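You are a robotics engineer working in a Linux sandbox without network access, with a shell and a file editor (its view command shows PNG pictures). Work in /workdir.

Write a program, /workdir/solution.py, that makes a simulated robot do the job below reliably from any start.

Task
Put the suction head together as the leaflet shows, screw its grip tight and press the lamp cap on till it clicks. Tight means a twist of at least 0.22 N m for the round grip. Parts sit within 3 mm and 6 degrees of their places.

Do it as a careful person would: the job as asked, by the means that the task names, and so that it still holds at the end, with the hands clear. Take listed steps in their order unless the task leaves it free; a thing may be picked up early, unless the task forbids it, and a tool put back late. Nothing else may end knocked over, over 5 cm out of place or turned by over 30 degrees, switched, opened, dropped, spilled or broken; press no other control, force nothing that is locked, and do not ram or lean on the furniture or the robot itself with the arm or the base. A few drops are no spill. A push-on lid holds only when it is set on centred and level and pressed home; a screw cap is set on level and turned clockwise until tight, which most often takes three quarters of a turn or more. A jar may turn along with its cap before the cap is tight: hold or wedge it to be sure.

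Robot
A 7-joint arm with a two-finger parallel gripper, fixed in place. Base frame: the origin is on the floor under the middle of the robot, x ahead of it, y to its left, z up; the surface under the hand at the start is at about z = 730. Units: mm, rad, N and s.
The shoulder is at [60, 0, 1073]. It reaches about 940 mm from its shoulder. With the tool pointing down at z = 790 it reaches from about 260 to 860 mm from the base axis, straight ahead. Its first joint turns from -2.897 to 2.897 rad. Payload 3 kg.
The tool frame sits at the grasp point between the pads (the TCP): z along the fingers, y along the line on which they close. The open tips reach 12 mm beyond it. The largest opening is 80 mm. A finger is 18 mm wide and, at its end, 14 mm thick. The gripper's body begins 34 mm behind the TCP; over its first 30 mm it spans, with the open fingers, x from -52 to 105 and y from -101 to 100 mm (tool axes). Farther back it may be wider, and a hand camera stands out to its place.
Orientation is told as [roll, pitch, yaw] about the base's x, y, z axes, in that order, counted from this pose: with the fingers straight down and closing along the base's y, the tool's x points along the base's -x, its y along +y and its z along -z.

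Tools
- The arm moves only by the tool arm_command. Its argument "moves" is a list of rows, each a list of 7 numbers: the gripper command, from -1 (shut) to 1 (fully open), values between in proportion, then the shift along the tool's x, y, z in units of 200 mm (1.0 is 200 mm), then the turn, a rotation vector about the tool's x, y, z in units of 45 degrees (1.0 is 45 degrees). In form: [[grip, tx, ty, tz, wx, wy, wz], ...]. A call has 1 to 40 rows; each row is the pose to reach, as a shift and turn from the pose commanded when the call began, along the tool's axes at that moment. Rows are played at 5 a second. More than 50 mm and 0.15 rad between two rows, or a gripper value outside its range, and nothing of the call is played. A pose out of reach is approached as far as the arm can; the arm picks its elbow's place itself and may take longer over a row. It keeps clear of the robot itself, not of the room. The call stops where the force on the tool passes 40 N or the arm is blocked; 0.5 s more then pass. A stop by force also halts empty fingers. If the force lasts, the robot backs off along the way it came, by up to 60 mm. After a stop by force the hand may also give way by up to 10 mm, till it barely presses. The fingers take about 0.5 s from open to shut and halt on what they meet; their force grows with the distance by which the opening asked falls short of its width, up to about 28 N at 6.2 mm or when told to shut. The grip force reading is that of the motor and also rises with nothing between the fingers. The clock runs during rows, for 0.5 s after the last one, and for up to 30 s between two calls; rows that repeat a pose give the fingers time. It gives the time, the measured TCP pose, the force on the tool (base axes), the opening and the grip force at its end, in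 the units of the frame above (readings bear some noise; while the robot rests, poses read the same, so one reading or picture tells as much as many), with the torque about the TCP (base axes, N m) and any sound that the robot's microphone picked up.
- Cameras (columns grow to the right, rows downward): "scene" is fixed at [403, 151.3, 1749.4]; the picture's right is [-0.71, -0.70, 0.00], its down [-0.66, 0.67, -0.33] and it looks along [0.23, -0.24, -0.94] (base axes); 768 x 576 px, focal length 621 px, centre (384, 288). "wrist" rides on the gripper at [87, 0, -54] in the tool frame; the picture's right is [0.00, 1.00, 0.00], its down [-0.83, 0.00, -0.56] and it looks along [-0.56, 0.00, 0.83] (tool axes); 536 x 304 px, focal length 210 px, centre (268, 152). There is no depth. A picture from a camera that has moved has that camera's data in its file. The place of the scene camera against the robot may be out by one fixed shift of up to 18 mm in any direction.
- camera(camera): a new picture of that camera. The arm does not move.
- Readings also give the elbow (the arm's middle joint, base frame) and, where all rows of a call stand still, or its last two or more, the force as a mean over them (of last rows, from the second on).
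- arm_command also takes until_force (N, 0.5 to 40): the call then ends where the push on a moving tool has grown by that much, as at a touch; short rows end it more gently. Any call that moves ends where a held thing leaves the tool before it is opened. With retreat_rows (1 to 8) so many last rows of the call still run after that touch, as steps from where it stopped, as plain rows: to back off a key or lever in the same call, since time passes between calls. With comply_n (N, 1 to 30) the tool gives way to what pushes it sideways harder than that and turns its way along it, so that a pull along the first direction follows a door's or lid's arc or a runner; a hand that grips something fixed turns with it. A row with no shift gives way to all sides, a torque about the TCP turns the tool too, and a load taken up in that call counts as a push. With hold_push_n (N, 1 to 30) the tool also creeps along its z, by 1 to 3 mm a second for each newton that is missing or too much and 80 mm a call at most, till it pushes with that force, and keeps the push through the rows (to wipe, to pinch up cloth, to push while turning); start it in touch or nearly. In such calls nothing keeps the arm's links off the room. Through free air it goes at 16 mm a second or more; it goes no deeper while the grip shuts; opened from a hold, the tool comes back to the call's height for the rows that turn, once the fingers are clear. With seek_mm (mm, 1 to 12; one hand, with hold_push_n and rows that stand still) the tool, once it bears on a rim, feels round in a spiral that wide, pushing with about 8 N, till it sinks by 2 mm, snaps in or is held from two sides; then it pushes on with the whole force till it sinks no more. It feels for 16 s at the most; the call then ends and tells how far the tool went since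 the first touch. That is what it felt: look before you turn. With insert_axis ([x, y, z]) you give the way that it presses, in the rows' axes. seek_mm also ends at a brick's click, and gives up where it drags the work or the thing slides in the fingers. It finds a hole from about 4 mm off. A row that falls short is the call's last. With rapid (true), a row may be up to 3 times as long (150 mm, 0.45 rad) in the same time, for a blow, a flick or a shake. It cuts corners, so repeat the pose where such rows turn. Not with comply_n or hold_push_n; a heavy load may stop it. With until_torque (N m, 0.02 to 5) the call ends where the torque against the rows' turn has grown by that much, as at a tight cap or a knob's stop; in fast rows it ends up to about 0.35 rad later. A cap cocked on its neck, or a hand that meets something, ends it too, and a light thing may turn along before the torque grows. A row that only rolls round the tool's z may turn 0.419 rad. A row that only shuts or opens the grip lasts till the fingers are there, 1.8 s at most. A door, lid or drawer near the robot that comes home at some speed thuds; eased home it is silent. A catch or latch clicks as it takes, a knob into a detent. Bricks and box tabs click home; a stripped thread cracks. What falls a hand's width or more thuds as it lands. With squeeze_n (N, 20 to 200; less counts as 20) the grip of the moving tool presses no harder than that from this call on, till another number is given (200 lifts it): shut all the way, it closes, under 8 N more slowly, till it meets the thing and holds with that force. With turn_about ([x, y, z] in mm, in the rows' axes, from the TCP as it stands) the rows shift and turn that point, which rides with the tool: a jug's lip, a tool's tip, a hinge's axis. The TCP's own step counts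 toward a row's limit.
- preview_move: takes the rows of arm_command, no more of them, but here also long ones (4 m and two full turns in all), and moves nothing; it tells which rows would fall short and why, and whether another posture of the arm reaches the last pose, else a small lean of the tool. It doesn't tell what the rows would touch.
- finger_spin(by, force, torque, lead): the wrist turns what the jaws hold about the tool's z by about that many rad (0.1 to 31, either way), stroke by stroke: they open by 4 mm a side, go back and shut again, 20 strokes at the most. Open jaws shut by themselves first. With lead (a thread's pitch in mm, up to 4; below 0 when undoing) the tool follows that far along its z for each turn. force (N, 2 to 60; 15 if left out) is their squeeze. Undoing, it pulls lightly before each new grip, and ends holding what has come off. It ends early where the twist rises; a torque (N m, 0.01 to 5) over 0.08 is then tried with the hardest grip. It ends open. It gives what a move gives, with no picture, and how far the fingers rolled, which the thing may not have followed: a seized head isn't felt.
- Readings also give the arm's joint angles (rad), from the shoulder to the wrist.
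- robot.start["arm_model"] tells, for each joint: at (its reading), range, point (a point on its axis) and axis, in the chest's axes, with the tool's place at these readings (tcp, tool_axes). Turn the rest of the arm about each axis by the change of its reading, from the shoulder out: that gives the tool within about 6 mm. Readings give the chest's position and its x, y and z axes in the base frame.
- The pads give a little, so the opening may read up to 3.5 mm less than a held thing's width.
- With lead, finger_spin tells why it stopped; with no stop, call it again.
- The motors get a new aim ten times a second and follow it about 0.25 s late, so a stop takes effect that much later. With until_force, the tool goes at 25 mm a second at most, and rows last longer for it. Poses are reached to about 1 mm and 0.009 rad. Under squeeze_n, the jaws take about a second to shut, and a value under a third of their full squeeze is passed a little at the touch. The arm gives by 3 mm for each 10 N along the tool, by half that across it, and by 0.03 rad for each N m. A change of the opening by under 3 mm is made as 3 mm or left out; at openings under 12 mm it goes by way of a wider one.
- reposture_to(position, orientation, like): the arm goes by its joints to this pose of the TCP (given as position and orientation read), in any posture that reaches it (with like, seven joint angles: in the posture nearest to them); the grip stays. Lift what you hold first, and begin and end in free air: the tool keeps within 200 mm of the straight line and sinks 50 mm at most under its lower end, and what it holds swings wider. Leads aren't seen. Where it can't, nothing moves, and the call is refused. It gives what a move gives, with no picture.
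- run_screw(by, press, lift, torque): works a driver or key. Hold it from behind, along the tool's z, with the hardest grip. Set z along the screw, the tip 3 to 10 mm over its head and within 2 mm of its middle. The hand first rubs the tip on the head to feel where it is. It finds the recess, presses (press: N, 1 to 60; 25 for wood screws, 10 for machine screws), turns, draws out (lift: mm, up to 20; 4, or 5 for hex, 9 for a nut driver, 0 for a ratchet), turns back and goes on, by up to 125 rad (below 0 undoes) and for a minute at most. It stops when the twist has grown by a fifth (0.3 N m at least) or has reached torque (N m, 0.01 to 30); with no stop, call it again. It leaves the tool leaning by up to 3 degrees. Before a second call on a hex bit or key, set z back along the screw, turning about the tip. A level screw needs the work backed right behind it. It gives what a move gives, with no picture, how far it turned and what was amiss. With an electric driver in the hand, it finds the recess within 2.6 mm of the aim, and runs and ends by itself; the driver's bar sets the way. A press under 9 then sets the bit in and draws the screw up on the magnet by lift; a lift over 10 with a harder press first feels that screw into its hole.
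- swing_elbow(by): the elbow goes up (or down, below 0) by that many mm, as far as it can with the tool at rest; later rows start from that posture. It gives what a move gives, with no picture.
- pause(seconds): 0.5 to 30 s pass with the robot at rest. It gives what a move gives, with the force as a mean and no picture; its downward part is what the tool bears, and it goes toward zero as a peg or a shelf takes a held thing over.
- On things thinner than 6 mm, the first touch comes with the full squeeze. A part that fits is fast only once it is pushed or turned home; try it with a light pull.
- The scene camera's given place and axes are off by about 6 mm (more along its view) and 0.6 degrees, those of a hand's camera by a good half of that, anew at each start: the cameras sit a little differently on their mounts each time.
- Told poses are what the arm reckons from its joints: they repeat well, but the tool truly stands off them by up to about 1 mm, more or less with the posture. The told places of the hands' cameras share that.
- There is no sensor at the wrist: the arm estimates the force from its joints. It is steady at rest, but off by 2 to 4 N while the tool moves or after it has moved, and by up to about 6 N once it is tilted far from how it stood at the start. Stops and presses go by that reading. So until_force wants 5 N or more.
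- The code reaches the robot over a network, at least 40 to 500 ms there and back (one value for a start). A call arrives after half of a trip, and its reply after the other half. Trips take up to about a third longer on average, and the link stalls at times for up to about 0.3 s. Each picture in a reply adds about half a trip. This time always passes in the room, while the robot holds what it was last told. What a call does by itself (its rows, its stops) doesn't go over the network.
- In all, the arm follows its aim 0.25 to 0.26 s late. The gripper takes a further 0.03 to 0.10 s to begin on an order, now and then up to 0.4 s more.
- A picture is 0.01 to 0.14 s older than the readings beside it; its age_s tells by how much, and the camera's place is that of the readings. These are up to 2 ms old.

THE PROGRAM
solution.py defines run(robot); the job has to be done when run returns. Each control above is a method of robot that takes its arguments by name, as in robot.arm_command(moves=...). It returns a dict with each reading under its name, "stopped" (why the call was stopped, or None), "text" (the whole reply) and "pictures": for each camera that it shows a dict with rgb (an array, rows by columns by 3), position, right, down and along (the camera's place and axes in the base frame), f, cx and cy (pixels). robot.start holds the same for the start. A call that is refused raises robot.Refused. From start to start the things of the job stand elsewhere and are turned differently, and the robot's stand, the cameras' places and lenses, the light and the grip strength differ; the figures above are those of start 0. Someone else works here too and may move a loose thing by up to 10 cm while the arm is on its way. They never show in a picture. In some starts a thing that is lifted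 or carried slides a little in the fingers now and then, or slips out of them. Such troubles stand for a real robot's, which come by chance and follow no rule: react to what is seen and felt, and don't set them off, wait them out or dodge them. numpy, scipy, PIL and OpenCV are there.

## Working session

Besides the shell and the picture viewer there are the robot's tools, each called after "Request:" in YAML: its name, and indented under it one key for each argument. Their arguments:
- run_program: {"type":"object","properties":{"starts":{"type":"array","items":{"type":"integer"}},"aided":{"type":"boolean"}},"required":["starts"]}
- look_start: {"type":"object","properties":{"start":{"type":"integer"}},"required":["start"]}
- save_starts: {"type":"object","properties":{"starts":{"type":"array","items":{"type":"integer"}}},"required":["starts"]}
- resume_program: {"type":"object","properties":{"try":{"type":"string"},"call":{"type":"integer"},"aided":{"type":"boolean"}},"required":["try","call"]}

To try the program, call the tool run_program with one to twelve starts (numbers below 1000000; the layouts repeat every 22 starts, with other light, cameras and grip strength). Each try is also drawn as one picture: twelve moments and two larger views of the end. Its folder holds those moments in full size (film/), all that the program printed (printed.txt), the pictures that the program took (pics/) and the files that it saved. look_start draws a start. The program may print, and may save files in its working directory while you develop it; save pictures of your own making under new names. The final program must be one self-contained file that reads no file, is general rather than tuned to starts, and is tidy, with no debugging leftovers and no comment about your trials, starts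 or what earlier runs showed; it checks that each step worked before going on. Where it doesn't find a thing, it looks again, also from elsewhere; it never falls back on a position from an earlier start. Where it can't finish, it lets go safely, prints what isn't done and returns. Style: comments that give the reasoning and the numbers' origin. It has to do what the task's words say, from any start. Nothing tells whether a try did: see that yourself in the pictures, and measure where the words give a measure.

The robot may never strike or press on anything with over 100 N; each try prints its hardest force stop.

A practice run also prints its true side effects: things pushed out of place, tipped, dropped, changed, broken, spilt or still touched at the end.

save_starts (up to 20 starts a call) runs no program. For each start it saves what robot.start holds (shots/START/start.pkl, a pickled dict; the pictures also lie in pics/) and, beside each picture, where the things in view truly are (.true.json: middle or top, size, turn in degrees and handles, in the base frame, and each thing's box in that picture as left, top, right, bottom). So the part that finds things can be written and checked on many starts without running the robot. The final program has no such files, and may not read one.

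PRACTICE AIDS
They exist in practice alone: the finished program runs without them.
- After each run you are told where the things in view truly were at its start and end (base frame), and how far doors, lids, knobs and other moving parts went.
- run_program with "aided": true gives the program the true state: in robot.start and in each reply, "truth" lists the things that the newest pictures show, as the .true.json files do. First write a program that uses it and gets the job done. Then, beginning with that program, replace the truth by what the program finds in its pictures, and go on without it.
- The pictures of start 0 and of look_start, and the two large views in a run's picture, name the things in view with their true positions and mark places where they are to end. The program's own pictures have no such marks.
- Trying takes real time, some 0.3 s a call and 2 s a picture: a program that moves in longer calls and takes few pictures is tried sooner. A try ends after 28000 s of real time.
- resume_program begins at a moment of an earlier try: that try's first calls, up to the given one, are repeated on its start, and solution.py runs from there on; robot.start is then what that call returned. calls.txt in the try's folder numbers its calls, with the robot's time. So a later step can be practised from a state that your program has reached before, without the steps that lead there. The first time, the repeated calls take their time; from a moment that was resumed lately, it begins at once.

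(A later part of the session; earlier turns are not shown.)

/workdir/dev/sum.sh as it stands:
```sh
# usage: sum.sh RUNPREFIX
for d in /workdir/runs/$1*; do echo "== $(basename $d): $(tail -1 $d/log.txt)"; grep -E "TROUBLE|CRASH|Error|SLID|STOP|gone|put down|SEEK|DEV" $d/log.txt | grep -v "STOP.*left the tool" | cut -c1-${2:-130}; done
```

Request:
run_program:
  starts: [201,210,383,386]
  aided: false

```text
start 201: the program ran to its end; ended at 1206 s after 789 calls; force stops 0; side effects: none; picture: runs/038_start201/film.png
truly, at the start (base frame, mm): dust cup middle [521.0, 239.0, 759.0], turned 149.0 degrees; filter cartridge middle [769.0, 388.0, 765.0], turned -13.0 degrees; motor mount middle [610.0, 446.0, 752.0], turned 176.0 degrees; fan motor middle [683.0, 394.0, 766.0], turned 151.0 degrees; impeller middle [581.0, 358.0, 744.0], turned 12.0 degrees; battery cell middle [467.0, -77.0, 739.0], turned -84.0 degrees; battery cell middle [543.0, -142.0, 770.0], turned 105.0 degrees; battery cell middle [531.0, -247.0, 770.0], turned 100.0 degrees; battery cell middle [586.0, -262.0, 770.0], turned -180.0 degrees; battery cell middle [616.0, -392.0, 763.0], turned -156.0 degrees; contact bar middle [545.0, -185.0, 744.0], turned 175.0 degrees; end panel middle [752.0, 320.0, 780.0], turned -90.0 degrees; end panel middle [752.0, 260.0, 780.0], turned -90.0 degrees; head cover middle [768.0, 102.0, 775.0], turned -99.0 degrees; round grip middle [765.0, -198.0, 764.0], turned 43.0 degrees; lamp cap middle [626.0, -125.0, 744.0], turned -2.0 degrees
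truly, at the end (base frame, mm): end panel middle [640.0, -68.0, 790.0], turned -90.0 degrees; end panel middle [640.0, 168.0, 790.0], turned -90.0 degrees; head cover middle [640.0, 50.0, 799.0], turned -90.0 degrees; round grip middle [640.0, 63.0, 856.0], turned 43.0 degrees; lamp cap middle [639.0, -25.0, 837.0], turned -52.0 degrees; suction head chassis middle [640.0, 50.0, 793.0], turned -90.0 degrees; suction head kit board middle [660.0, 50.0, 742.0], turned -90.0 degrees; suction head leaflet middle [948.0, -19.0, 863.0], turned -91.0 degrees

start 210: the program ran to its end; ended at 1121 s after 769 calls; force stops 1, the hardest at 40 N; side effects: none; picture: runs/038_start210/film.png
truly, at the start (base frame, mm): dust cup middle [539.0, 302.0, 759.0], turned -28.0 degrees; filter cartridge middle [684.0, 343.0, 765.0], turned -54.0 degrees; motor mount middle [584.0, 388.0, 752.0], turned 42.0 degrees; fan motor middle [873.0, 212.0, 745.0], turned 90.0 degrees; impeller middle [521.0, 394.0, 744.0], turned 4.0 degrees; battery cell middle [558.0, -84.0, 770.0], turned -167.0 degrees; battery cell middle [617.0, -197.0, 770.0], turned -2.0 degrees; battery cell middle [514.0, -77.0, 770.0], turned -69.0 degrees; battery cell middle [562.0, -332.0, 770.0], turned 21.0 degrees; battery cell middle [660.0, -382.0, 770.0], turned -90.0 degrees; contact bar middle [529.0, -208.0, 744.0], turned 149.0 degrees; end panel middle [752.0, 270.0, 780.0], turned -90.0 degrees; end panel middle [752.0, 210.0, 780.0], turned -90.0 degrees; head cover middle [765.0, -20.0, 775.0], turned -90.0 degrees; round grip middle [801.0, -174.0, 764.0], turned -171.0 degrees; lamp cap middle [582.0, -283.0, 744.0], turned 68.0 degrees
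truly, at the end (base frame, mm): end panel middle [640.0, -118.0, 790.0], turned -90.0 degrees; end panel middle [640.0, 118.0, 790.0], turned -90.0 degrees; head cover middle [641.0, 2.0, 799.0], turned -90.0 degrees; round grip middle [640.0, 13.0, 856.0], turned 179.0 degrees; lamp cap middle [640.0, -73.0, 837.0], turned 104.0 degrees; suction head chassis middle [640.0, 0.0, 793.0], turned -90.0 degrees; suction head kit board middle [660.0, 0.0, 742.0], turned -90.0 degrees; suction head leaflet middle [941.0, -110.0, 863.0], turned -91.0 degrees

start 383: the program ran to its end; ended at 1213 s after 710 calls; force stops 0; side effects: none; picture: runs/038_start383/film.png
truly, at the start (base frame, mm): dust cup middle [609.0, 301.0, 759.0], turned 61.0 degrees; filter cartridge middle [840.0, 176.0, 757.0], turned 27.0 degrees; motor mount middle [525.0, 158.0, 752.0], turned 25.0 degrees; fan motor middle [814.0, 268.0, 766.0], turned 129.0 degrees; impeller middle [515.0, 311.0, 744.0], turned -80.0 degrees; battery cell middle [636.0, -323.0, 770.0], turned 178.0 degrees; battery cell middle [509.0, -123.0, 770.0], turned -128.0 degrees; battery cell middle [518.0, -329.0, 770.0], turned 128.0 degrees; battery cell middle [556.0, -332.0, 770.0], turned -120.0 degrees; battery cell middle [542.0, -547.0, 763.0], turned 50.0 degrees; contact bar middle [565.0, -411.0, 744.0], turned -51.0 degrees; end panel middle [752.0, 220.0, 780.0], turned -90.0 degrees; end panel middle [752.0, 160.0, 780.0], turned -90.0 degrees; head cover middle [765.0, -70.0, 775.0], turned -90.0 degrees; round grip middle [778.0, -288.0, 764.0], turned 105.0 degrees; lamp cap middle [525.0, -276.0, 744.0], turned -139.0 degrees
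truly, at the end (base frame, mm): end panel middle [640.0, -167.0, 790.0], turned -90.0 degrees; end panel middle [640.0, 68.0, 790.0], turned -91.0 degrees; head cover middle [640.0, -49.0, 799.0], turned -90.0 degrees; round grip middle [640.0, -37.0, 856.0], turned 112.0 degrees; lamp cap middle [640.0, -124.0, 837.0], turned -108.0 degrees; suction head chassis middle [640.0, -50.0, 793.0], turned -90.0 degrees; suction head kit board middle [660.0, -50.0, 742.0], turned -90.0 degrees; suction head leaflet middle [935.0, -173.0, 863.0], turned -89.0 degrees

start 386: the program ran to its end; ended at 1450 s after 778 calls; force stops 0; side effects: none; picture: runs/038_start386/film.png
truly, at the start (base frame, mm): dust cup middle [539.0, 302.0, 759.0], turned -28.0 degrees; filter cartridge middle [684.0, 343.0, 765.0], turned -54.0 degrees; motor mount middle [584.0, 388.0, 752.0], turned 42.0 degrees; fan motor middle [873.0, 212.0, 745.0], turned 90.0 degrees; impeller middle [521.0, 394.0, 744.0], turned 4.0 degrees; battery cell middle [558.0, -84.0, 770.0], turned -167.0 degrees; battery cell middle [617.0, -197.0, 770.0], turned -2.0 degrees; battery cell middle [514.0, -77.0, 770.0], turned -69.0 degrees; battery cell middle [562.0, -332.0, 770.0], turned 21.0 degrees; battery cell middle [660.0, -382.0, 770.0], turned -90.0 degrees; contact bar middle [529.0, -208.0, 744.0], turned 149.0 degrees; end panel middle [752.0, 270.0, 780.0], turned -90.0 degrees; end panel middle [752.0, 210.0, 780.0], turned -90.0 degrees; head cover middle [765.0, -20.0, 775.0], turned -90.0 degrees; round grip middle [801.0, -174.0, 764.0], turned -171.0 degrees; lamp cap middle [582.0, -283.0, 744.0], turned 68.0 degrees
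truly, at the end (base frame, mm): end panel middle [640.0, -118.0, 790.0], turned -90.0 degrees; end panel middle [640.0, 118.0, 790.0], turned -90.0 degrees; head cover middle [640.0, 0.0, 799.0], turned -90.0 degrees; round grip middle [640.0, 13.0, 856.0], turned -174.0 degrees; lamp cap middle [640.0, -75.0, 837.0], turned 101.0 degrees; suction head chassis middle [640.0, 0.0, 793.0], turned -90.0 degrees; suction head kit board middle [660.0, 0.0, 742.0], turned -90.0 degrees; suction head leaflet middle [941.0, -110.0, 863.0], turned -91.0 degrees
```

```bash
cd /workdir; sh dev/sum.sh 038 | grep -v "put down"; grep -n -i "40 N\|force on\|passed\|blocked" runs/038_start210/log.txt | cut -c1-400 | head; grep -h "snap\|twist" runs/038_start*/log.txt | cut -c1-200
```

```text
== 038_start201: 1206 END real 1511.61 todo 0
1162   held [-0.56,0.0,-0.03]r[-0.0,-0.0,0.0] 0.34 slid [-0.86,0.0,-0.29]r[0.0,0.6,0.0] 0.75 0.00 SLID
1182   lowered left -0.02 off [-2.85,0.51] [2.5,-1.7,-0.2] SEEK
== 038_start210: 1121 END real 1379.77 todo 0
720    STOP stops so far: 1,the hardest at 40 N | stopped in row 2: the force on the tool passed its limit at 40 N (the readings a
1099   lowered left -0.38 off [-0.73,-0.36] [-1.4,0.3,2.2] SEEK
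== 038_start383: 1213 END real 1417.54 todo 0
1186   lowered left -1.18 off [-0.53,0.32] [-3.1,-2.4,-1.9] SEEK
== 038_start386: 1450 END real 1628.26 todo 0
866   gone cap@[581.3,-282.6,743.3]/0 0.06
207:720    STOP stops so far: 1,the hardest at 40 N | stopped in row 2: the force on the tool passed its limit at 40 N (the readings are from after the stop); the commanded pose is now the measured one [528.0,-207.9,750.1] [-0.8,0.1,1.9]
283:994   spin mean force: [-0.98,0.42,-0.1] | stops so far: 1,the hardest at 40 N | fingers rolled: 18.85 | strokes: 7 [-0.11,-0.13,-0.03] sunk 3.56
286:1044   spin mean force: [-0.93,0.13,0.02] | stops so far: 1,the hardest at 40 N | fingers rolled: 6.789 | strokes: 5 | stopped: the twist at the wrist rose to the torque asked for [-0.1,-0.33,0.04] sunk 2.07
1114   spin mean force: [0.73,-1.07,-1.48] | fingers rolled: 6.353 | strokes: 5 | stopped: the twist at the wrist rose to the torque asked for [0.3,-0.04,-0.13] sunk 0.43
1118    twist 0.48
1182    heard snap
1044   spin mean force: [-0.93,0.13,0.02] | stops so far: 1,the hardest at 40 N | fingers rolled: 6.789 | strokes: 5 | stopped: the twist at the wrist rose to the torque asked for [-0.1,-0.33,0.04] su
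1047    twist 0.17
1048    twist 0.43
1099    heard snap
1110   spin mean force: [-3.09,0.26,0.26] | fingers rolled: 6.789 | strokes: 5 | stopped: the twist at the wrist rose to the torque asked for [-0.09,-0.36,-0.1] sunk 1.12
1114    twist 0.25
1115    twist 0.40
1186    heard snap
1348   spin mean force: [2.39,-0.11,-2.14] | fingers rolled: 6.353 | strokes: 5 | stopped: the twist at the wrist rose to the torque asked for [-0.06,0.53,0.05] sunk 1.09
1352    twist 0.36
1420    heard snap
```

```bash
cd /workdir && sed -n 198,216p runs/038_start210/log.txt | cut -c1-330; awk '$2>700 && $2<730' runs/038_start210/calls.txt; grep -n "def take" -A75 src/*.py | cut -d- -f3- | head -150
```

```text
687   chassis [-0.41,0.17,-0.07]r[0.0,0.0,-0.1] 0.72
691   lowered left 0.15 off [0.16,0.18] [0.2,1.0,2.1] 
694   chassis [-0.15,0.12,-0.05]r[0.0,0.0,-0.0] 0.71
694   seated [-1.31,0.93,0.48] 1.28 0.71
694 STEP bar 50.00 
694   call 507
708   find  bar@[528.5,-207.6,743.4]/0 5718.70 0.87
708  grasp bar@[528.5,-207.6,743.4]/0 pitch 0 at [0.0,0.0,13.5] w 27 36 yaw -31 tilt 0 gap 5.57 strain 0.87
714   before grip [0.02,-0.26,0.07] 0.80
720    STOP stops so far: 1,the hardest at 40 N | stopped in row 2: the force on the tool passed its limit at 40 N (the readings are from after the stop); the commanded pose is now the measured one [528.0,-207.9,750.1] [-0.8,0.1,1.9]
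721   width 26.10 27 39.90 [-0.8,-0.1,1.8]
722   held [0.16,0.16,0.02]r[-0.0,0.0,0.0] 0.73 slid [-0.39,0.0,0.21]r[0.0,-0.7,0.0] 0.63 0.01 
726    marks 0.99 [1.0,0.99,1.0,1.0] 287
726  seating yaw 89.89 short 0 gap 8.41
732    marks 0.83 [0.65,0.96,1.0,1.0] 324
732   chassis [0.24,-0.01,-0.02]r[-0.0,-0.0,0.0] 0.82
737    marks 0.99 [1.0,0.99,1.0,0.89] 280
737   chassis [0.4,0.05,0.2]r[0.0,0.0,-0.0] 0.84
740   lowered left -0.37 off [-0.05,0.43] [0.6,1.6,1.5] 
510 701.8 s arm_command
511 702.8 s pause
512 702.9 s camera
513 703.1 s preview_move
514 706.9 s arm_command
515 707.9 s pause
516 708.0 s camera
517 709.9 s preview_move
518 713.3 s arm_command
519 714.4 s pause
520 714.5 s camera
521 715.5 s arm_command
522 716.5 s arm_command
523 717.5 s arm_command
524 718.5 s arm_command
525 720.2 s arm_command
526 721.4 s arm_command
527 722.5 s pause
528 722.5 s camera
529 724.6 s arm_command
530 725.7 s pause
531 725.8 s camera
532 725.9 s preview_move
src/80_job.py:13:    def take(self, part, grasp, opening, least):
        """Grips the part and lifts it. False if a last look shows that it has been moved meanwhile."""
        tool, others = part.frame @ grasp.in_part, self.things(part)
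        self.arm.opening = opening
        self.travel(self.above(part, tool))
        view = self.view()
        tipped = angle_between(part.frame[:3, 2], self.bench.resting(part).frame[:3, 2]) > rad(4)
        seen = fit_edges(part, [view], others, (1, 1, 0.3, tipped, tipped, 0.7), wide=4)
        dbg('  before grip', seen.middle - part.middle, agreement(seen, [view], others))
        dbg_views('above', [view], [seen], others)
        if agreement(seen, [view], others) < least or norm(seen.middle - part.middle) > 3:
            return False
        part.frame = seen.frame
        tool = part.frame @ grasp.in_part
        self.arm.arrive(at_height(tool, self.arm.aim[2, 3]))
        if self.arm.sink(self.arm.pose[2, 3] - tool[2, 3]) > 2:
            raise Trouble(f'the hand touched something on its way down to the {part.kind}')
        self.arm.set_jaws(0)
        # The pads give, so the opening reads up to 3.5 mm less than the part's width.
        dbg('  width', self.arm.width, grasp.width, self.arm.reply['grasp_force'], self.arm.reply['force'])
        if not -4.5 < self.arm.width - grasp.width < 2:
            raise Trouble(f'the jaws closed to {self.arm.width:.0f} mm on the {part.kind}')
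        self.loose = without(self.loose, part)
        self.held, self.landmarks = part.at(inverse(self.arm.pose) @ part.frame), None
        self.square_up(grasp.in_part)
        self.measure_held(self.view())
        dbg_drop(self, 'lift')
        self.rise()
        self.measure_held(self.view())
        return True

    @staticmethod
    def above(part, tool):
        """The pose straight over a grasp at which the finger tips are 10 mm above the part."""
        return shifted(tool, (part.top + 10 - Thing(fingers(40), tool).bottom) * UP)

    def rise(self):
        self.arm.go(*climb(self.arm.aim, self.free_height(self.arm.aim)), step=25)

    def square_up(self, in_part):
        """Flat pads centre a part between them and turn its faces or its axis square to them."""
        askew = swing((self.held.frame @ in_part)[:3, 1], np.array([0, 1, 0]))
        frame = nudged(self.held.frame, np.r_[0, 0, 0, askew], np.zeros(3))
        self.held.frame = shifted(frame, [0, -(frame @ in_part)[1, 3], 0])

    def measure_held(self, view):
        """Finds the part in the jaws, where it may have slid or swivelled about the pads.

        One picture tells little about depth. So a slide is looked for only when the landmarks have
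        moved, and it is believed only if it fits the edges clearly better and the colours no worse.
        """
        tool, part, others = self.arm.pose, self.carried()[0], self.things()
        if self.arm.width < 4:
            raise Trouble(f'the {part.kind} has slipped out of the jaws')
        if len(edge_support(part, [view], others)) < 20:    # something stands before the camera
            return
        if not (self.landmarks and self.landmarks.persist(view)):
            rims = part.shape.round
            fit = functools.partial(fit_edges, views=[view], others=others,
                                    axes=tool[:3, :3], pivot=tool[:3, 3])
            same = fit(part, slack=(0.25, 0.05, 0.05, 0.02, 0.1, 0.02))
            slid = max((fit(fit(part, slack=(2, 0, 5, 0, swivel, 0), wide=18, rims=rims),
                            slack=(0.5, 0, 1, 0, 1.5, 0), rims=rims) for swivel in (1, 4, 10)),
                       key=lambda thing: agreement(thing, [view], others, rims))
            before, after = (agreement(thing, [view], others, rims) for thing in (same, slid))
            colours, pixels = Evidence([view], []).score(part.shape, np.array([same.frame, slid.frame]))
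            margin = 0.07 if self.landmarks else 0.25       # a part just gripped has hardly moved
            moved = after > before + margin and colours[1] > colours[0] - 0.05 * pixels[0]
            dbg('  held', dbg_change(part, same, tool), before, 'slid', dbg_change(part, slid, tool), after, (colours[1] - colours[0]) / pixels[0], 'SLID' * int(moved))
            part = slid if moved else same
            dbg_views('held', [view], [part], others)
            if agreement(part, [view], others) < (0.4 if moved else 0.25):
                raise Trouble(f'the {part.kind} does not sit in the jaws as it should')
            self.held.frame = inverse(tool) @ part.frame
        self.landmarks = Landmarks(view, part)
```

```bash
cd /workdir && grep -n "def fingers" -A22 src/*.py | cut -d- -f3-; grep -n "^KIT" -A32 src/*.py | cut -d- -f3-; grep -n "def grasps" -A60 src/*.py | cut -d- -f3-; grep -n "class Room" -A50 src/*.py | cut -d- -f3-; grep -h " grasp bar" runs/0{29,30,31,38}*/log.txt | awk '{print $4,$5,$6,$7,$15,$16}' | cut -d' ' -f1-4 | sort | uniq -c
```

```text
src/35_models.py:128:def fingers(opening):
    """Both cranked fingers in the tool frame: pad, two steps of the crank, and root."""
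    steps = [(PAD_HALF, 0, 14, PAD_BACK, PAD_TIP), (10, 7, 21, -13, -5),
             (11, 12, 28, -24, -13), (12, 4, 28, -36, -24)]
    return Shape(*[Box((-x, x), (s * (opening / 2 + y0), s * (opening / 2 + y1)), (z0, z1), 'dark')
                   for x, y0, y1, z0, z1 in steps for s in (1, -1)])
src/35_models.py:43:KIT = dict(cover=(1, 'grey'), panel=(2, 'orange'), cup=(1, 'blue'), mount=(1, 'red'),
           impeller=(1, 'yellow'), bar=(1, 'copper dark'), cell=(5, 'green'), cap=(1, 'green'),
           grip=(1, 'orange'), filter=(1, 'white'), motor=(1, 'grey'))

# What is fixed on and round the board, in the frame that the chassis has at the start.
BOARD_MIDDLE, BOARD_HALF = np.array([0.0, 20.0]), np.array([420.0, 160.0])
WORK_LOW, WORK_HIGH = np.array([-600.0, -410.0]), np.array([750.0, 330.0])     # the table
FIXTURES = dict(
    rack=(Shape(Box((-112, 112), (-15, 15), (0, 16), 'white')), pose([286, 20, 0])),
    stand=(Shape(Box((-41, 41), (-36, 36), (0, 14), 'white')), pose([-240, 112.5, 0])),
    label=(Shape(Box((-56, 56), (-12, 12), (-1, 0), 'white')), pose([0, -128, 0])),
    cloth=(Shape(Box((-60, 60), (-135, 135), (-8, 25), 'blue')), pose([626, 106, 0])))
PANEL_SLOTS = [(-270, 112.5, 0), (-210, 112.5, 0)]                             # in the stand
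# Where the hand camera is aimed to search the table, and its turn in degrees: first the board, then
# the near edge, to which a part can roll, then the board again from other sides.
TOURS = [[(-330, -110, 0), (-330, 110, 0), (0, 110, 0), (330, 110, 0), (330, -130, 0), (0, -160, 0)],
         [(-450, -290, 0), (-120, -290, 0), (220, -290, 0), (540, -260, -20)],
         [(400, 0, -60), (200, 140, -30), (-240, 200, 30), (-380, 0, 60), (-180, -200, 50), (200, -220, -50)],
         [(130, 0, 90), (300, 100, 90), (0, 40, 180), (-300, 100, -70), (-130, 0, -90)]]
# The leaflet leans back by 30 degrees on a wedge, of which only the foot and the side walls matter.
# It stands at the board's far edge, and its place along that edge has to be found.
LEAFLET_Y = 210.0
LEAFLET = Shape(Box((-211, 211), (0, 305), (-0.5, 0), 'white')), pose([0, 0, 5], about(0, rad(60)))
WEDGE = Shape(Box((-211, 211), (0, 190), (0, 3), 'grey'),
              *[Box((x - 1, x + 1), (y, 155), (1.73 * (y - 40), 1.73 * y), 'grey')
                for x in (-210, 210) for y in (40, 80, 120)])

# Where the jaws may take a part: the width that they meet, and the span of a line that the pads
# bear on, with the axes of the closing and of that line, and a point on it. A part is fitted from
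# its first hold; the others serve to move it out of a tight spot or to turn it over.
Hold = collections.namedtuple('Hold', 'width span axes through', defaults=['yz', (0, 0, 0)])
HOLDS = dict(
    cup=[Hold(42, (2, 42))],
src/60_plan.py:78:def grasps(part):
    """Yields the grasps of a part as it stands or lies, with the hand at most 52 degrees off upright."""
    up = part.frame[2, :3]
    # Any turn will do for a round part; the first has the jaws level.
    turns = np.arctan2(up[1], up[0]) + rad(np.arange(0, 360, 15)) if part.shape.round else (0, np.pi)
    for hold, turn, pitch in itertools.product(HOLDS[part.kind], turns, rad(np.arange(-180, 180, 7.5))):
        y, z = (np.eye(3)['xyz'.index(name)] for name in hold.axes)
        axes = np.stack([cross(y, z), y, z], 1)
        axes = about(2, turn) @ axes if part.shape.round else axes @ about(2, turn)
        tool = axes @ tool_turn(0, pitch)
        if up @ tool[:, 2] < -np.cos(rad(53)) and abs(up @ tool[:, 1]) < np.sin(rad(26)):
            extra = 3 * angle_between(tool[:, 2], -UP) + 4 * (hold is not HOLDS[part.kind][0])
            highest = max(end * up @ axes[:, 2] for end in hold.span)
            for cost, place, spot in ways_to_hold(hold, pitch):
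                if place * up @ axes[:, 2] > highest - 22:  # farther down, the palm is only more in the way
                    tcp = hold.through + place * axes[:, 2] - tool @ spot
                    yield Grasp(cost + extra, pose(tcp, tool), hold.width)


def spins(kind):
    """The turns about its own axis that leave a part as good as it was."""
    count = 24 if SHAPES[kind].round else 1 if kind == 'cover' else 2
    return [pose(turn=about(2, 2 * np.pi * k / count)) for k in range(count)]


def set_downs(kind, place, in_part, width, room):
    """The clear poses of the tool that put a held part at a place, as (cost, tool), best first.

    A gap of 1.4 mm will do here, as the part is lined up by pictures first.
    """
    tools = [tool for tool in (place @ spin @ in_part for spin in spins(kind)) if within_reach(tool)]
    gaps = [room.gap(tool, width + RELEASE) for tool in tools]
    rated = [(awkwardness(tool) + 4 / gap, tool) for tool, gap in zip(tools, gaps) if gap > 1.4]
    return sorted(rated, key=lambda item: item[0])


def turns_to_go(shape, up):
    """How often a part with this direction up has to be turned over till it stands upright.

    The hand can turn it by a quarter at a time, and only about the line of closing. So a bar that
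    lies on its side has to be stood on its end first, just as one that is upside down.
    """
    return 2 if abs(up[1]) > 0.7 and not shape.round else round(angle_between(up, UP) / rad(90))


def tipping_angle(shape, up):
    """How far a shape that rests with this direction up can be leaned, any way, and still fall back."""
    corners = (shape.corners - shape.middle) @ rotation(swing(up, UP)).T
    height = -corners[:, 2].min()
    foot = corners[corners[:, 2] < 3 - height]
    return np.arctan2(min((foot @ about(2, rad(turn))[0]).max() for turn in range(0, 360, 45)), height)


@functools.lru_cache(maxsize=None)
def landing(shape, up):
    """For a part let go with this direction up: its turns to go and its share of the tipping angle."""
    up = unit(np.array(up))
    rest = shape.resting_up(up)
    return turns_to_go(shape, rest), angle_between(up, rest) / max(tipping_angle(shape, rest), 1e-6)


src/60_plan.py:12:class Room:
    """Everything that is in the hand's way."""

    def __init__(self, bench, things):
        self.bench = bench
        points = np.vstack([bench.rim, *[apply(thing.frame, thing.shape.crust) for thing in things]])
        self.points = points[np.argsort(points[:, 2])]
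        self.heights = self.points[:, 2].copy()

    def gap(self, tool, opening):
        """The least distance from the hand to a thing, up to 15; above the board 1 mm counts as 5."""
        shape = hand(round(opening))
        corners = apply(tool, shape.corners)
        corner = corners[corners[:, 2] < BOARD_Z + 5]
        floors = np.where(self.bench.beyond_board(corner) < 2, 0, TABLE_Z - BOARD_Z)
        gap = min(15, 5 * (corner[:, 2] - floors - self.bench.frame[2, 3]).min(initial=3))
        # The points are sorted by height, and those well under the hand need no test.
        local = apply(inverse(tool), self.points[np.searchsorted(self.heights, corners[:, 2].min() - 15):])
        x, y, z = local.T.copy()
        for solids in shape.solids[:8], shape.solids[8:12], shape.solids[12:]:      # fingers, palm, the rest
            x0, y0, z0 = np.min([s.low for s in solids], 0) - gap
            x1, y1, z1 = np.max([s.high for s in solids], 0) + gap
            near = local[(x > x0) & (x < x1) & (y > y0) & (y < y1) & (z > z0) & (z < z1)]
            if len(near) and gap > 0:
                gap = min(gap, *(solid.distance(near).min() for solid in solids))
        if gap > 0 and tool[2, 2] > -0.95:      # an upright hand holds the wrist high
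            wrist = Thing(WRIST, wrist_pose(tool))
            high = self.points[np.searchsorted(self.heights, wrist.bottom - 25):]
            # The elbow's place is only roughly known, and so is the wrist's: 10 mm allow for that.
            gap = min(gap, wrist.distance(high).min(initial=wrist.bottom - BOARD_Z) - 10)
        return gap


def in_the_way(tool, width, things):
    """Those of the things that come too near the wrist, or the hand as it opens round that width."""
    limbs = (Thing(hand(min(width + RELEASE, Arm.FULL)), tool), 4), (Thing(WRIST, wrist_pose(tool)), 14)
    crusts = [apply(thing.frame, thing.shape.crust) for thing in things]
    return [thing for thing, crust in zip(things, crusts)
            if any(limb.distance(crust).min() < least for limb, least in limbs)]


def awkwardness(tool):
    """A cost for the hand's attitude: upright, with the joints far from their limits, is best."""
    tip, yaw = split_turn(tool)
    twist = abs(yaw - azimuth(tool[:3, 3]) - rad(30))
    return 3 * norm(tip) + 8 * abs(tool[2, 1]) + 0.3 * twist + 15 * max(0, strain(tool) - 0.8)


@functools.lru_cache(maxsize=None)
def ways_to_hold(hold, pitch):
    """A list of (cost, place on the hold's line, where on the pad that place lies)."""
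      1 pitch 0 at [-14.2,0.0,17.0]
      1 pitch 0 at [-47.8,0.0,13.5]
     32 pitch 0 at [0.0,0.0,13.5]
      1 pitch 0 at [0.0,0.0,15.5]
      5 pitch 0 at [0.8,0.0,17.0]
      1 pitch 0 at [12.0,0.0,17.0]
      1 pitch 15 at [-39.3,0.0,16.6]
      1 pitch 15 at [0.0,0.0,15.5]
      1 pitch 23 at [-12.9,0.0,18.5]
      1 pitch 8 at [-49.1,0.0,16.9]
      1 pitch 8 at [46.9,0.0,16.9]
```

```bash
cd /workdir && sed -n 58,78p src/60_plan.py; sed -n '/^def plans/,/^def /p' src/60_plan.py | head -90; grep -n "^HOLDS" -A22 src/35_models.py | cut -d- -f2-; grep -n "PAD_TIP\|PAD_BACK" src/*.py | head; grep -h -A3 " grasp bar" runs/0{29,30,31,38}*/log.txt | grep -E "grasp bar|width" | awk '/grasp/{g=$3" "$7} /width/{print g,$0}' | cut -c1-120
```

```text
@functools.lru_cache(maxsize=None)
def ways_to_hold(hold, pitch):
    """A list of (cost, place on the hold's line, where on the pad that place lies)."""
    low, high = hold.span
    line, out = np.arange(low, high, 0.5), []
    best = high - 7 if hold.axes[1] == 'z' else 0           # the top of a part, or else its middle
    if abs(np.sin(pitch)) < 0.45:                           # the line runs along the fingers
        spots = [(x, 0, 0) for x in (0, -5, 5)]
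    else:
        spots = [(0, 0, z) for z in (0, 4, 7, 9, 10.5, 13, 15, 16.5)]
    for spot, place in itertools.product(spots, np.arange(high + 4.5, low - 5, -max(2, (high - low) / 30))):
        x, z = spot[0] + (line - place) * np.sin(pitch), spot[2] - (line - place) * np.cos(pitch)
        touch = 0.5 * ((np.abs(x) < PAD_HALF) & (z > PAD_BACK) & (z < PAD_TIP)).sum()
        if touch >= 5:                                      # a shorter line of touch lets it swivel
            out.append((50 / touch + abs(best - place) / 15 + abs(spot[0]), place, spot))
    return out


def grasps(part):
74:HOLDS = dict(
    cup=[Hold(42, (2, 42))],
    mount=[Hold(38, (2, 28))],
    motor=[Hold(30, (2, 38)), Hold(55, (-3, 3), 'zx', (0, 0, 27.5))],
    filter=[Hold(35, (44.5, 55)), Hold(33, (2, 34)), Hold(55, (-12, 12), 'zx', (0, 0, 27.5))],
    impeller=[Hold(40, (0, 13))],
    cell=[Hold(18, (2, 63.5)), Hold(65, (-4, 4), 'zx', (0, 0, 32.6))],
    grip=[Hold(36, (8, 52)), Hold(52, (-14, 14), 'zx', (0, 0, 26.1))],
    cap=[Hold(16, (0, 13)), Hold(13, (-7, 7), 'zx', (0, 0, 6.4))],
    panel=[Hold(58, (2, 80)), Hold(8, (45, 80), 'xz')],
    # These two are hollow underneath, so from top to bottom they are pinched over a side wall.
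    bar=[Hold(27, (0, 13)), Hold(27, (-56, 56), 'yx', (0, 0, 6.5)),
         *[Hold(13, (-56, 56), 'zx', (0, y, 6.5)) for y in (-10, 10)]],
    cover=[Hold(58, (40, 68)), *[Hold(58, (-112, 112), 'yx', (0, 0, z)) for z in (10, 58)],
           *[Hold(68, (-112, 112), 'zx', (0, y, 34)) for y in (-25, 25)]])

# The leaflet's steps: the part, its place along the chassis, the heights of its foot when it is
# home and when it first meets its seat (felt by lowering it), and the part that it goes into,
# if that is not the chassis.
Step = collections.namedtuple('Step', 'kind x home mouth host', defaults=[None])
STEPS = [Step('mount', MOUNT_X, 13.5, DECK), Step('cup', CUP_X, 13.5, DECK),
         Step('motor', MOUNT_X, 17, 42, 'mount'), Step('filter', CUP_X, 17, 56, 'cup'),
         Step('impeller', MOUNT_X, 56, 73, 'motor'),
src/35_models.py:119:PAD_HALF, PAD_BACK, PAD_TIP = 9.0, -5.0, 12.0
src/35_models.py:130:    steps = [(PAD_HALF, 0, 14, PAD_BACK, PAD_TIP), (10, 7, 21, -13, -5),
src/60_plan.py:72:        touch = 0.5 * ((np.abs(x) < PAD_HALF) & (z > PAD_BACK) & (z < PAD_TIP)).sum()
src/60_plan.py:224:        tools = [shifted(tool, point - apply(tool, [PAD_HALF * np.sign(-tool[2, 0].round(2)), 0, PAD_TIP]))
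bar@[519.2,-264.6,744.9]/0 [0.0,0.0,13.5] 768   width 26.60 27 20.10 [0.7,0.1,0.8]
bar@[531.1,-237.7,744.5]/0 [0.0,0.0,13.5] 1032   width 26.30 27 28.70 [0.5,0.3,1.8]
bar@[550.6,-275.3,744.8]/0 [0.0,0.0,13.5] 746   width 26.40 27 29.00 [-1.5,-0.1,1.1]
bar@[545.1,-184.6,744.9]/0 [0.0,0.0,13.5] 814   width 26.60 27 20.70 [-1.7,0.2,-1.6]
bar@[592.6,206.3,745.6]/0 [0.0,0.0,15.5] 670   width 26.20 27 35.90 [-0.5,0.3,1.1]
bar@[589.8,257.4,744.9]/0 [0.0,0.0,13.5] 768   width 26.30 27 34.00 [-0.4,-0.7,0.3]
bar@[518.2,-242.8,745.4]/0 [0.8,0.0,17.0] 913   width 26.20 27 27.00 [-0.7,-0.1,0.7]
bar@[513.2,-238.6,745.1]/0 [0.8,0.0,17.0] 654   width 26.40 27 28.20 [-0.1,0.2,-1.9]
bar@[507.7,3.7,745.3]/0 [0.0,0.0,15.5] 1330   width 26.40 27 25.10 [1.3,-0.5,0.8]
bar@[564.8,-412.7,744.9]/0 [0.0,0.0,13.5] 898   width 26.40 27 29.90 [-0.5,0.6,0.0]
bar@[595.5,-290.0,745.4]/0 [0.0,0.0,13.5] 963   width 26.20 27 45.40 [1.5,1.1,-0.2]
bar@[543.2,-151.4,744.6]/0 [0.0,0.0,13.5] 1248   width 26.30 27 43.20 [0.5,-0.1,0.3]
bar@[529.3,-207.9,744.4]/0 [12.0,0.0,17.0] 894   width 26.40 27 37.20 [-0.4,-0.5,0.8]
bar@[568.9,-145.4,744.2]/0 [46.9,0.0,16.9] 814   width 26.40 27 38.90 [-2.4,-0.5,2.2]
bar@[601.1,360.8,744.2]/0 [0.0,0.0,13.5] 860   width 26.40 27 38.60 [-0.3,-1.3,3.8]
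bar@[579.9,-263.0,744.2]/0 [0.0,0.0,13.5] 1100   width 26.40 27 21.80 [1.2,2.1,3.0]
bar@[594.6,-239.4,744.7]/0 [0.0,0.0,13.5] 870   width 26.20 27 37.30 [-0.7,-0.7,1.1]
bar@[533.7,-19.5,742.9]/0 [-49.1,0.0,16.9] 1116   width 26.50 27 25.60 [0.9,-1.6,3.5]
bar@[599.3,310.4,743.3]/0 [0.0,0.0,13.5] 1153   width 26.40 27 25.00 [0.3,-1.8,1.6]
bar@[662.5,251.0,745.1]/0 [0.0,0.0,13.5] 750   width 26.50 27 33.20 [-0.9,-0.4,1.6]
bar@[645.9,-140.1,745.4]/0 [0.0,0.0,13.5] 916   width 26.30 27 39.50 [-2.3,3.0,-0.2]
bar@[519.0,-335.2,745.4]/0 [0.0,0.0,13.5] 1006   width 26.40 27 38.30 [1.4,0.0,-1.4]
bar@[594.0,-236.8,744.8]/0 [0.0,0.0,13.5] 1217   width 26.00 27 33.90 [0.1,-1.8,0.4]
bar@[524.8,-189.1,743.3]/0 [0.8,0.0,17.0] 845   width 26.40 27 25.20 [-0.3,0.3,0.2]
bar@[568.2,-144.9,743.8]/0 [-47.8,0.0,13.5] 682   width 26.40 27 35.80 [-0.7,1.0,0.2]
bar@[601.0,359.5,744.2]/0 [0.0,0.0,13.5] 719   width 26.20 27 36.00 [0.2,-0.4,-0.7]
bar@[639.0,-141.2,744.9]/0 [0.0,0.0,13.5] 857   width 26.40 27 38.10 [1.0,0.5,0.7]
bar@[648.5,360.6,744.9]/0 [0.0,0.0,13.5] 1263   width 26.40 27 38.20 [0.2,1.1,-0.1]
bar@[531.1,-238.2,744.4]/0 [0.0,0.0,13.5] 756   width 26.20 27 44.90 [-0.7,-0.4,-0.1]
bar@[586.8,-321.5,744.9]/0 [0.0,0.0,13.5] 643   width 26.20 27 30.90 [0.0,-0.1,-0.9]
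bar@[544.9,-185.0,744.3]/0 [0.0,0.0,13.5] 943   width 26.40 27 24.80 [-0.1,1.3,0.6]
bar@[589.2,256.9,744.5]/0 [0.0,0.0,13.5] 901   width 26.50 27 20.80 [0.1,0.9,1.2]
bar@[542.1,-149.7,743.5]/0 [0.0,0.0,13.5] 1229   width 26.40 27 37.20 [0.1,0.8,-1.2]
bar@[529.3,-208.4,744.4]/0 [0.0,0.0,13.5] 807   width 26.60 27 21.80 [1.3,1.4,-0.3]
bar@[580.7,-262.8,744.6]/0 [0.0,0.0,13.5] 1051   width 26.60 27 21.20 [0.4,-1.5,2.1]
bar@[553.0,-85.5,745.5]/0 [-12.9,0.0,18.5] 799   width 26.40 27 35.00 [0.4,-2.2,-0.2]
bar@[594.4,-238.0,745.7]/0 [0.0,0.0,13.5] 1106   width 26.30 27 38.20 [0.8,-0.1,2.7]
bar@[526.1,-190.7,744.4]/0 [0.8,0.0,17.0] 837   width 26.40 27 25.40 [-1.3,1.0,-1.8]
bar@[645.3,-140.1,744.6]/0 [0.0,0.0,13.5] 1098   width 26.40 27 37.80 [0.7,0.3,-1.4]
bar@[525.2,-190.6,744.8]/0 [0.8,0.0,17.0] 876   width 26.30 27 31.90 [0.4,0.5,-0.3]
bar@[544.9,-184.8,744.1]/0 [0.0,0.0,13.5] 791   width 26.40 27 43.90 [-1.3,0.5,-0.5]
bar@[528.5,-207.6,743.4]/0 [0.0,0.0,13.5] 721   width 26.10 27 39.90 [-0.8,-0.1,1.8]
bar@[564.7,-411.6,744.9]/0 [0.0,0.0,13.5] 730   width 26.40 27 35.10 [-1.6,-1.1,-0.3]
bar@[529.1,-207.9,743.8]/0 [-14.2,0.0,17.0] 945   width 26.50 27 24.20 [2.5,-0.3,-0.3]
```

```bash
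cd /workdir && grep -h " grasp " runs/0{29,30,31,38}*/log.txt | sed 's/@[^ ]*\// /' | awk '{print $3,($4>30?"lying":"up"),"pitch",$6,$8}' | grep -E "^(cap|impeller|mount|cell lying|motor lying|filter lying)" | sort | uniq -c | sort -k2,3 -k1nr | awk '$1>1' | head -40; grep -l "STOP" runs/*/log.txt | wc -l;  grep -H "STOP" runs/0{1[5-9],2*,3*}*/log.txt | cut -c1-110; sed -n '/def put_down/,/^    def /p;/def release/,/^    def /p' src/80_job.py
```

```text
     31 cap up pitch 0 [0.0,0.0,15.5]
      3 cap up pitch 15 [0.0,0.0,17.5]
      2 cap up pitch 8 [0.0,0.0,15.5]
      2 cap up pitch 8 [0.0,0.0,17.5]
     11 cell lying pitch 45 [-7.4,0.0,57.0]
      8 cell lying pitch 105 [-8.7,0.0,51.3]
      4 cell lying pitch 45 [-9.2,0.0,58.7]
      4 cell lying pitch 90 [-7.0,0.0,53.7]
      4 cell lying pitch 98 [-10.4,0.0,52.3]
      3 cell lying pitch 45 [-7.4,-0.0,57.0]
      2 cell lying pitch 38 [-7.9,0.0,57.8]
      2 cell lying pitch 38 [-9.1,0.0,59.4]
      2 cell lying pitch 98 [-6.9,0.0,52.7]
      2 cell lying pitch 98 [-8.9,0.0,52.5]
     30 impeller up pitch 0 [0.0,0.0,13.5]
      4 impeller up pitch 22 [0.0,0.0,15.5]
      4 impeller up pitch 8 [0.0,0.0,15.5]
      2 impeller up pitch 0 [0.0,0.0,15.5]
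      4 motor lying pitch 112 [-6.5,0.0,25.8]
      3 motor lying pitch 60 [-11.3,0.0,33.0]
      2 motor lying pitch 105 [-8.7,0.0,24.2]
     44 mount up pitch 8 [0.0,0.0,32.5]
52
runs/015_start1/log.txt:211    STOP heard: thud | stopped in row 12: the held thing left the tool; the command
runs/015_start1/log.txt:521    STOP stopped in row 5: the held thing left the tool; the commanded pose is now 
runs/015_start1/log.txt:646    STOP stopped in row 5: the held thing left the tool; the commanded pose is now 
runs/015_start1/log.txt:723    STOP mean force: [-1.91,0.47,6.43] | the tool went since the first touch: [-0.6
runs/015_start1/log.txt:947    STOP mean force: [-0.8,-0.92,0.45] | fingers rolled: 6.72 | strokes: 5 | stoppe
runs/015_start1/log.txt:991    STOP mean force: [-3.19,-0.06,9.58] | the tool went since the first touch: [-0.
runs/015_start11/log.txt:814    STOP stopped in row 5: the held thing left the tool; the commanded pose is now
runs/015_start11/log.txt:922    STOP mean force: [-0.04,0.19,5.09] | the tool went since the first touch: [0.5
runs/015_start11/log.txt:1201    STOP mean force: [-0.3,-0.2,-1.65] | fingers rolled: 6.353 | strokes: 5 | sto
runs/015_start11/log.txt:1269    STOP mean force: [-0.92,0.24,6.92] | the tool went since the first touch: [-2
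runs/015_start12/log.txt:1118    STOP mean force: [-0.14,0.34,-0.2] | fingers rolled: 6.772 | strokes: 5 | sto
runs/015_start12/log.txt:1184    STOP mean force: [-2.8,-0.42,9.71] | the tool went since the first touch: [-0
runs/017_start32/log.txt:341    STOP stopped in row 4: the held thing left the tool; the commanded pose is now
runs/017_start32/log.txt:838    STOP stopped in row 6: the held thing left the tool; the commanded pose is now
runs/017_start39/log.txt:152    STOP heard: thud | stopped in row 7: the held thing left the tool; the command
runs/017_start39/log.txt:660    STOP stopped in row 4: the held thing left the tool; the commanded pose is now
runs/017_start39/log.txt:924    STOP stopped in row 7: the held thing left the tool; the commanded pose is now
runs/017_start41/log.txt:457    STOP heard: thud | stopped in row 21: the held thing left the tool; the comman
runs/017_start6/log.txt:308    STOP heard: thud | stopped in row 10: the held thing left the tool; the command
runs/017_start8/log.txt:384    STOP stopped in row 4: the held thing left the tool; the commanded pose is now 
runs/017_start8/log.txt:625    STOP stopped in row 4: the held thing left the tool; the commanded pose is now 
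runs/018_start18/log.txt:263    STOP the forearm leant on something,up to 45 N | hardest press of base,trunk o
runs/018_start20/log.txt:258    STOP the forearm leant on something,up to 46 N | hardest press of base,trunk o
runs/018_start20/log.txt:259    STOP the forearm leant on something,up to 54 N | hardest press of base,trunk o
runs/018_start38/log.txt:181    STOP stopped in row 5: the held thing left the tool; the commanded pose is now
runs/018_start38/log.txt:541    STOP stopped in row 4: the held thing left the tool; the commanded pose is now
runs/023_start56/log.txt:610    STOP heard: thud | stopped in row 19: the held thing left the tool; the comman
runs/023_start59/log.txt:659    STOP stopped in row 4: the held thing left the tool; the commanded pose is now
runs/023_start59/log.txt:800    STOP stopped in row 7: the held thing left the tool; the commanded pose is now
runs/023_start64/log.txt:464    STOP heard: thud | stopped in row 14: the held thing left the tool; the comman
runs/023_start64/log.txt:591    STOP heard: thud | stopped in row 13: the held thing left the tool; the comman
runs/023_start64/log.txt:678    STOP stopped in row 5: the held thing left the tool; the commanded pose is now
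runs/023_start65/log.txt:897    STOP stops so far: 1,the hardest at 40 N | stopped in row 19: the force on the
runs/023_start65/log.txt:910    STOP stops so far: 2,the hardest at 40 N | stopped in row 10: the force on the
runs/023_start65/log.txt:916    STOP stops so far: 3,the hardest at 40 N | stopped in row 4: the force on the 
runs/023_start65/log.txt:923    STOP stops so far: 4,the hardest at 40 N | stopped in row 4: the force on the 
runs/023_start65/log.txt:931    STOP stops so far: 5,the hardest at 40 N | stopped in row 8: the force on the 
runs/023_start65/log.txt:938    STOP stops so far: 6,the hardest at 40 N | stopped in row 4: the force on the 
runs/023_start65/log.txt:945    STOP stops so far: 7,the hardest at 40 N | stopped in row 8: the force on the 
runs/024_start56/log.txt:1686    STOP heard: thud | stopped in row 24: the held thing left the tool; the comma
runs/024_start56/log.txt:2004    STOP stopped in row 4: the held thing left the tool; the commanded pose is no
runs/025_start66/log.txt:160    STOP heard: thud | stopped in row 7: the held thing left the tool; the command
runs/025_start66/log.txt:380    STOP heard: thud | stopped in row 17: the held thing left the tool; the comman
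runs/025_start69/log.txt:583    STOP stopped in row 5: the held thing left the tool; the commanded pose is now
runs/025_start69/log.txt:950    STOP heard: thud | stopped in row 7: the held thing left the tool; the command
runs/025_start71/log.txt:282    STOP stopped in row 4: the held thing left the tool; the commanded pose is now
runs/025_start71/log.txt:566    STOP stopped in row 5: the held thing left the tool; the commanded pose is now
runs/025_start73/log.txt:796    STOP heard: thud | stopped in row 6: the held thing left the tool; the command
runs/025_start73/log.txt:1133    STOP stopped in row 6: the held thing left the tool; the commanded pose is no
runs/025_start75/log.txt:819    STOP stops so far: 1,the hardest at 40 N | stopped in row 3: the force on the 
runs/026_start68/log.txt:280    STOP heard: thud | stopped in row 17: the held thing left the tool; the comman
runs/026_start68/log.txt:643    STOP stopped in row 4: the held thing left the tool; the commanded pose is now
runs/026_start68/log.txt:755    STOP stopped in row 4: the held thing left the tool; the commanded pose is now
runs/026_start68/log.txt:869    STOP stopped in row 4: the held thing left the tool; the commanded pose is now
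runs/026_start78/log.txt:307    STOP heard: thud | stopped in row 11: the held thing left the tool; the comman
runs/026_start78/log.txt:442    STOP stopped in row 4: the held thing left the tool; the commanded pose is now
runs/026_start80/log.txt:1470    STOP heard: thud | stopped in row 7: the held thing left the tool; the comman
runs/026_start81/log.txt:249    STOP stopped in row 4: the held thing left the tool; the commanded pose is now
runs/026_start85/log.txt:913    STOP stopped in row 4: the held thing left the tool; the commanded pose is now
runs/027_start101/log.txt:560    STOP heard: thud | stopped in row 6: the held thing left the tool; the comman
runs/027_start101/log.txt:1104    STOP stops so far: 1,the hardest at 40 N | stopped in row 23: the force on t
runs/027_start102/log.txt:1204    STOP stopped in row 6: the held thing left the tool; the commanded pose is n
runs/027_start102/log.txt:1719    STOP stopped in row 4: the held thing left the tool; the commanded pose is n
runs/027_start102/log.txt:2575    STOP stopped in row 4: the held thing left the tool; the commanded pose is n
runs/027_start88/log.txt:1329    STOP stops so far: 1,the hardest at 46 N | stopped in row 1: the force on the
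runs/027_start88/log.txt:1386    STOP stops so far: 2,the hardest at 48 N | stopped in row 1: the force on the
runs/027_start88/log.txt:1517    STOP stops so far: 3,the hardest at 48 N | stopped in row 1: the force on the
runs/027_start88/log.txt:2073    STOP stops so far: 4,the hardest at 48 N | stopped in row 1: the force on the
runs/027_start90/log.txt:757    STOP stops so far: 1,the hardest at 40 N | stopped in row 9: the force on the 
runs/027_start91/log.txt:766    STOP stops so far: 1,the hardest at 40 N | stopped in row 2: the force on the 
runs/027_start91/log.txt:1311    STOP stops so far: 2,the hardest at 40 N | stopped in row 2: the force on the
runs/027_start92/log.txt:687    STOP stops so far: 1,the hardest at 43 N | stopped in row 2: the force on the 
runs/027_start94/log.txt:1172    STOP stopped in row 5: the held thing left the tool; the commanded pose is no
runs/027_start94/log.txt:1639    STOP heard: thud | stopped in row 18: the held thing left the tool; the comma
runs/027_start94/log.txt:2781    STOP stopped in row 4: the held thing left the tool; the commanded pose is no
runs/027_start95/log.txt:581    STOP heard: thud | stopped in row 12: the held thing left the tool; the comman
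runs/027_start96/log.txt:1102    STOP stops so far: 1,the hardest at 40 N | stopped in row 2: the force on the
runs/027_start97/log.txt:872    STOP stops so far: 1,the hardest at 40 N | stopped in row 22: the force on the
runs/028_start106/log.txt:248    STOP heard: thud | stopped in row 5: the held thing left the tool; the comman
runs/028_start106/log.txt:881    STOP stopped in row 5: the held thing left the tool; the commanded pose is no
runs/029_start111/log.txt:435    STOP stopped in row 4: the held thing left the tool; the commanded pose is no
runs/029_start113/log.txt:1026    STOP stopped in row 4: the held thing left the tool; the commanded pose is n
runs/029_start115/log.txt:828    STOP stopped in row 4: the held thing left the tool; the commanded pose is no
runs/029_start115/log.txt:1093    STOP stopped in row 5: the held thing left the tool; the commanded pose is n
runs/029_start118/log.txt:770    STOP stopped in row 4: the held thing left the tool; the commanded pose is no
runs/029_start118/log.txt:867    STOP stopped in row 4: the held thing left the tool; the commanded pose is no
runs/029_start118/log.txt:972    STOP heard: thud | stopped in row 20: the held thing left the tool; the comma
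runs/029_start118/log.txt:1607    STOP stopped in row 4: the held thing left the tool; the commanded pose is n
runs/029_start119/log.txt:205    STOP stopped in row 5: the held thing left the tool; the commanded pose is no
runs/029_start119/log.txt:529    STOP stopped in row 5: the held thing left the tool; the commanded pose is no
runs/029_start120/log.txt:666    STOP stopped in row 4: the held thing left the tool; the commanded pose is no
runs/029_start121/log.txt:434    STOP heard: thud | stopped in row 7: the held thing left the tool; the comman
runs/030_start123/log.txt:1092    STOP stopped in row 4: the held thing left the tool; the commanded pose is n
runs/030_start126/log.txt:521    STOP stopped in row 4: the held thing left the tool; the commanded pose is no
runs/030_start126/log.txt:593    STOP stopped in row 5: the held thing left the tool; the commanded pose is no
runs/030_start126/log.txt:836    STOP stopped in row 4: the held thing left the tool; the commanded pose is no
runs/030_start127/log.txt:535    STOP stopped in row 5: the held thing left the tool; the commanded pose is no
runs/030_start145/log.txt:811    STOP stopped in row 4: the held thing left the tool; the commanded pose is no
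runs/030_start150/log.txt:684    STOP heard: thud | stopped in row 13: the held thing left the tool; the comma
runs/030_start150/log.txt:1320    STOP stopped in row 5: the held thing left the tool; the commanded pose is n
runs/031_start135/log.txt:129    STOP heard: thud | stopped in row 8: the held thing left the tool; the comman
runs/031_start135/log.txt:758    STOP stopped in row 5: the held thing left the tool; the commanded pose is no
runs/031_start137/log.txt:371    STOP stopped in row 5: the held thing left the tool; the commanded pose is no
runs/031_start137/log.txt:639    STOP stopped in row 5: the held thing left the tool; the commanded pose is no
runs/038_start210/log.txt:720    STOP stops so far: 1,the hardest at 40 N | stopped in row 2: the force on the
    def put_down(self, useful=lambda part: True, shunned=()):
        """Leaves the held part on the board, upright if that can be, and where it is of use."""
        tools = list(itertools.islice(filter(self.can_travel, self.resting_places(shunned)), 10))
        if not tools:
            raise Trouble(f'there is no place to set the {self.held.kind} down')
        tool = next((t for t in tools if useful(self.bench.resting(self.carried(t)[0]))), tools[0])
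        dbg(' put down', self.carried(tool)[0], 'yaw', np.degrees(split_turn(tool)[1]), 'tilt', np.degrees(norm(split_turn(tool)[0])))
        self.blocked.append(self.carried(tool)[0].middle)
        self.travel(shifted(tool, 25 * UP))
        left = self.arm.sink(29)
        dbg('  touched down', left)
        # It should touch with 4 mm left. If it touches early everywhere, it has slid in the jaws.
        if left > 12 and len(self.blocked) < 3:
            raise Trouble(f'something is in the way of setting the {self.held.kind} down')
        self.blocked = []
        self.loose.append(self.bench.resting(self.carried()[0]))
        self.let_go()

    def drag(self, part):
```

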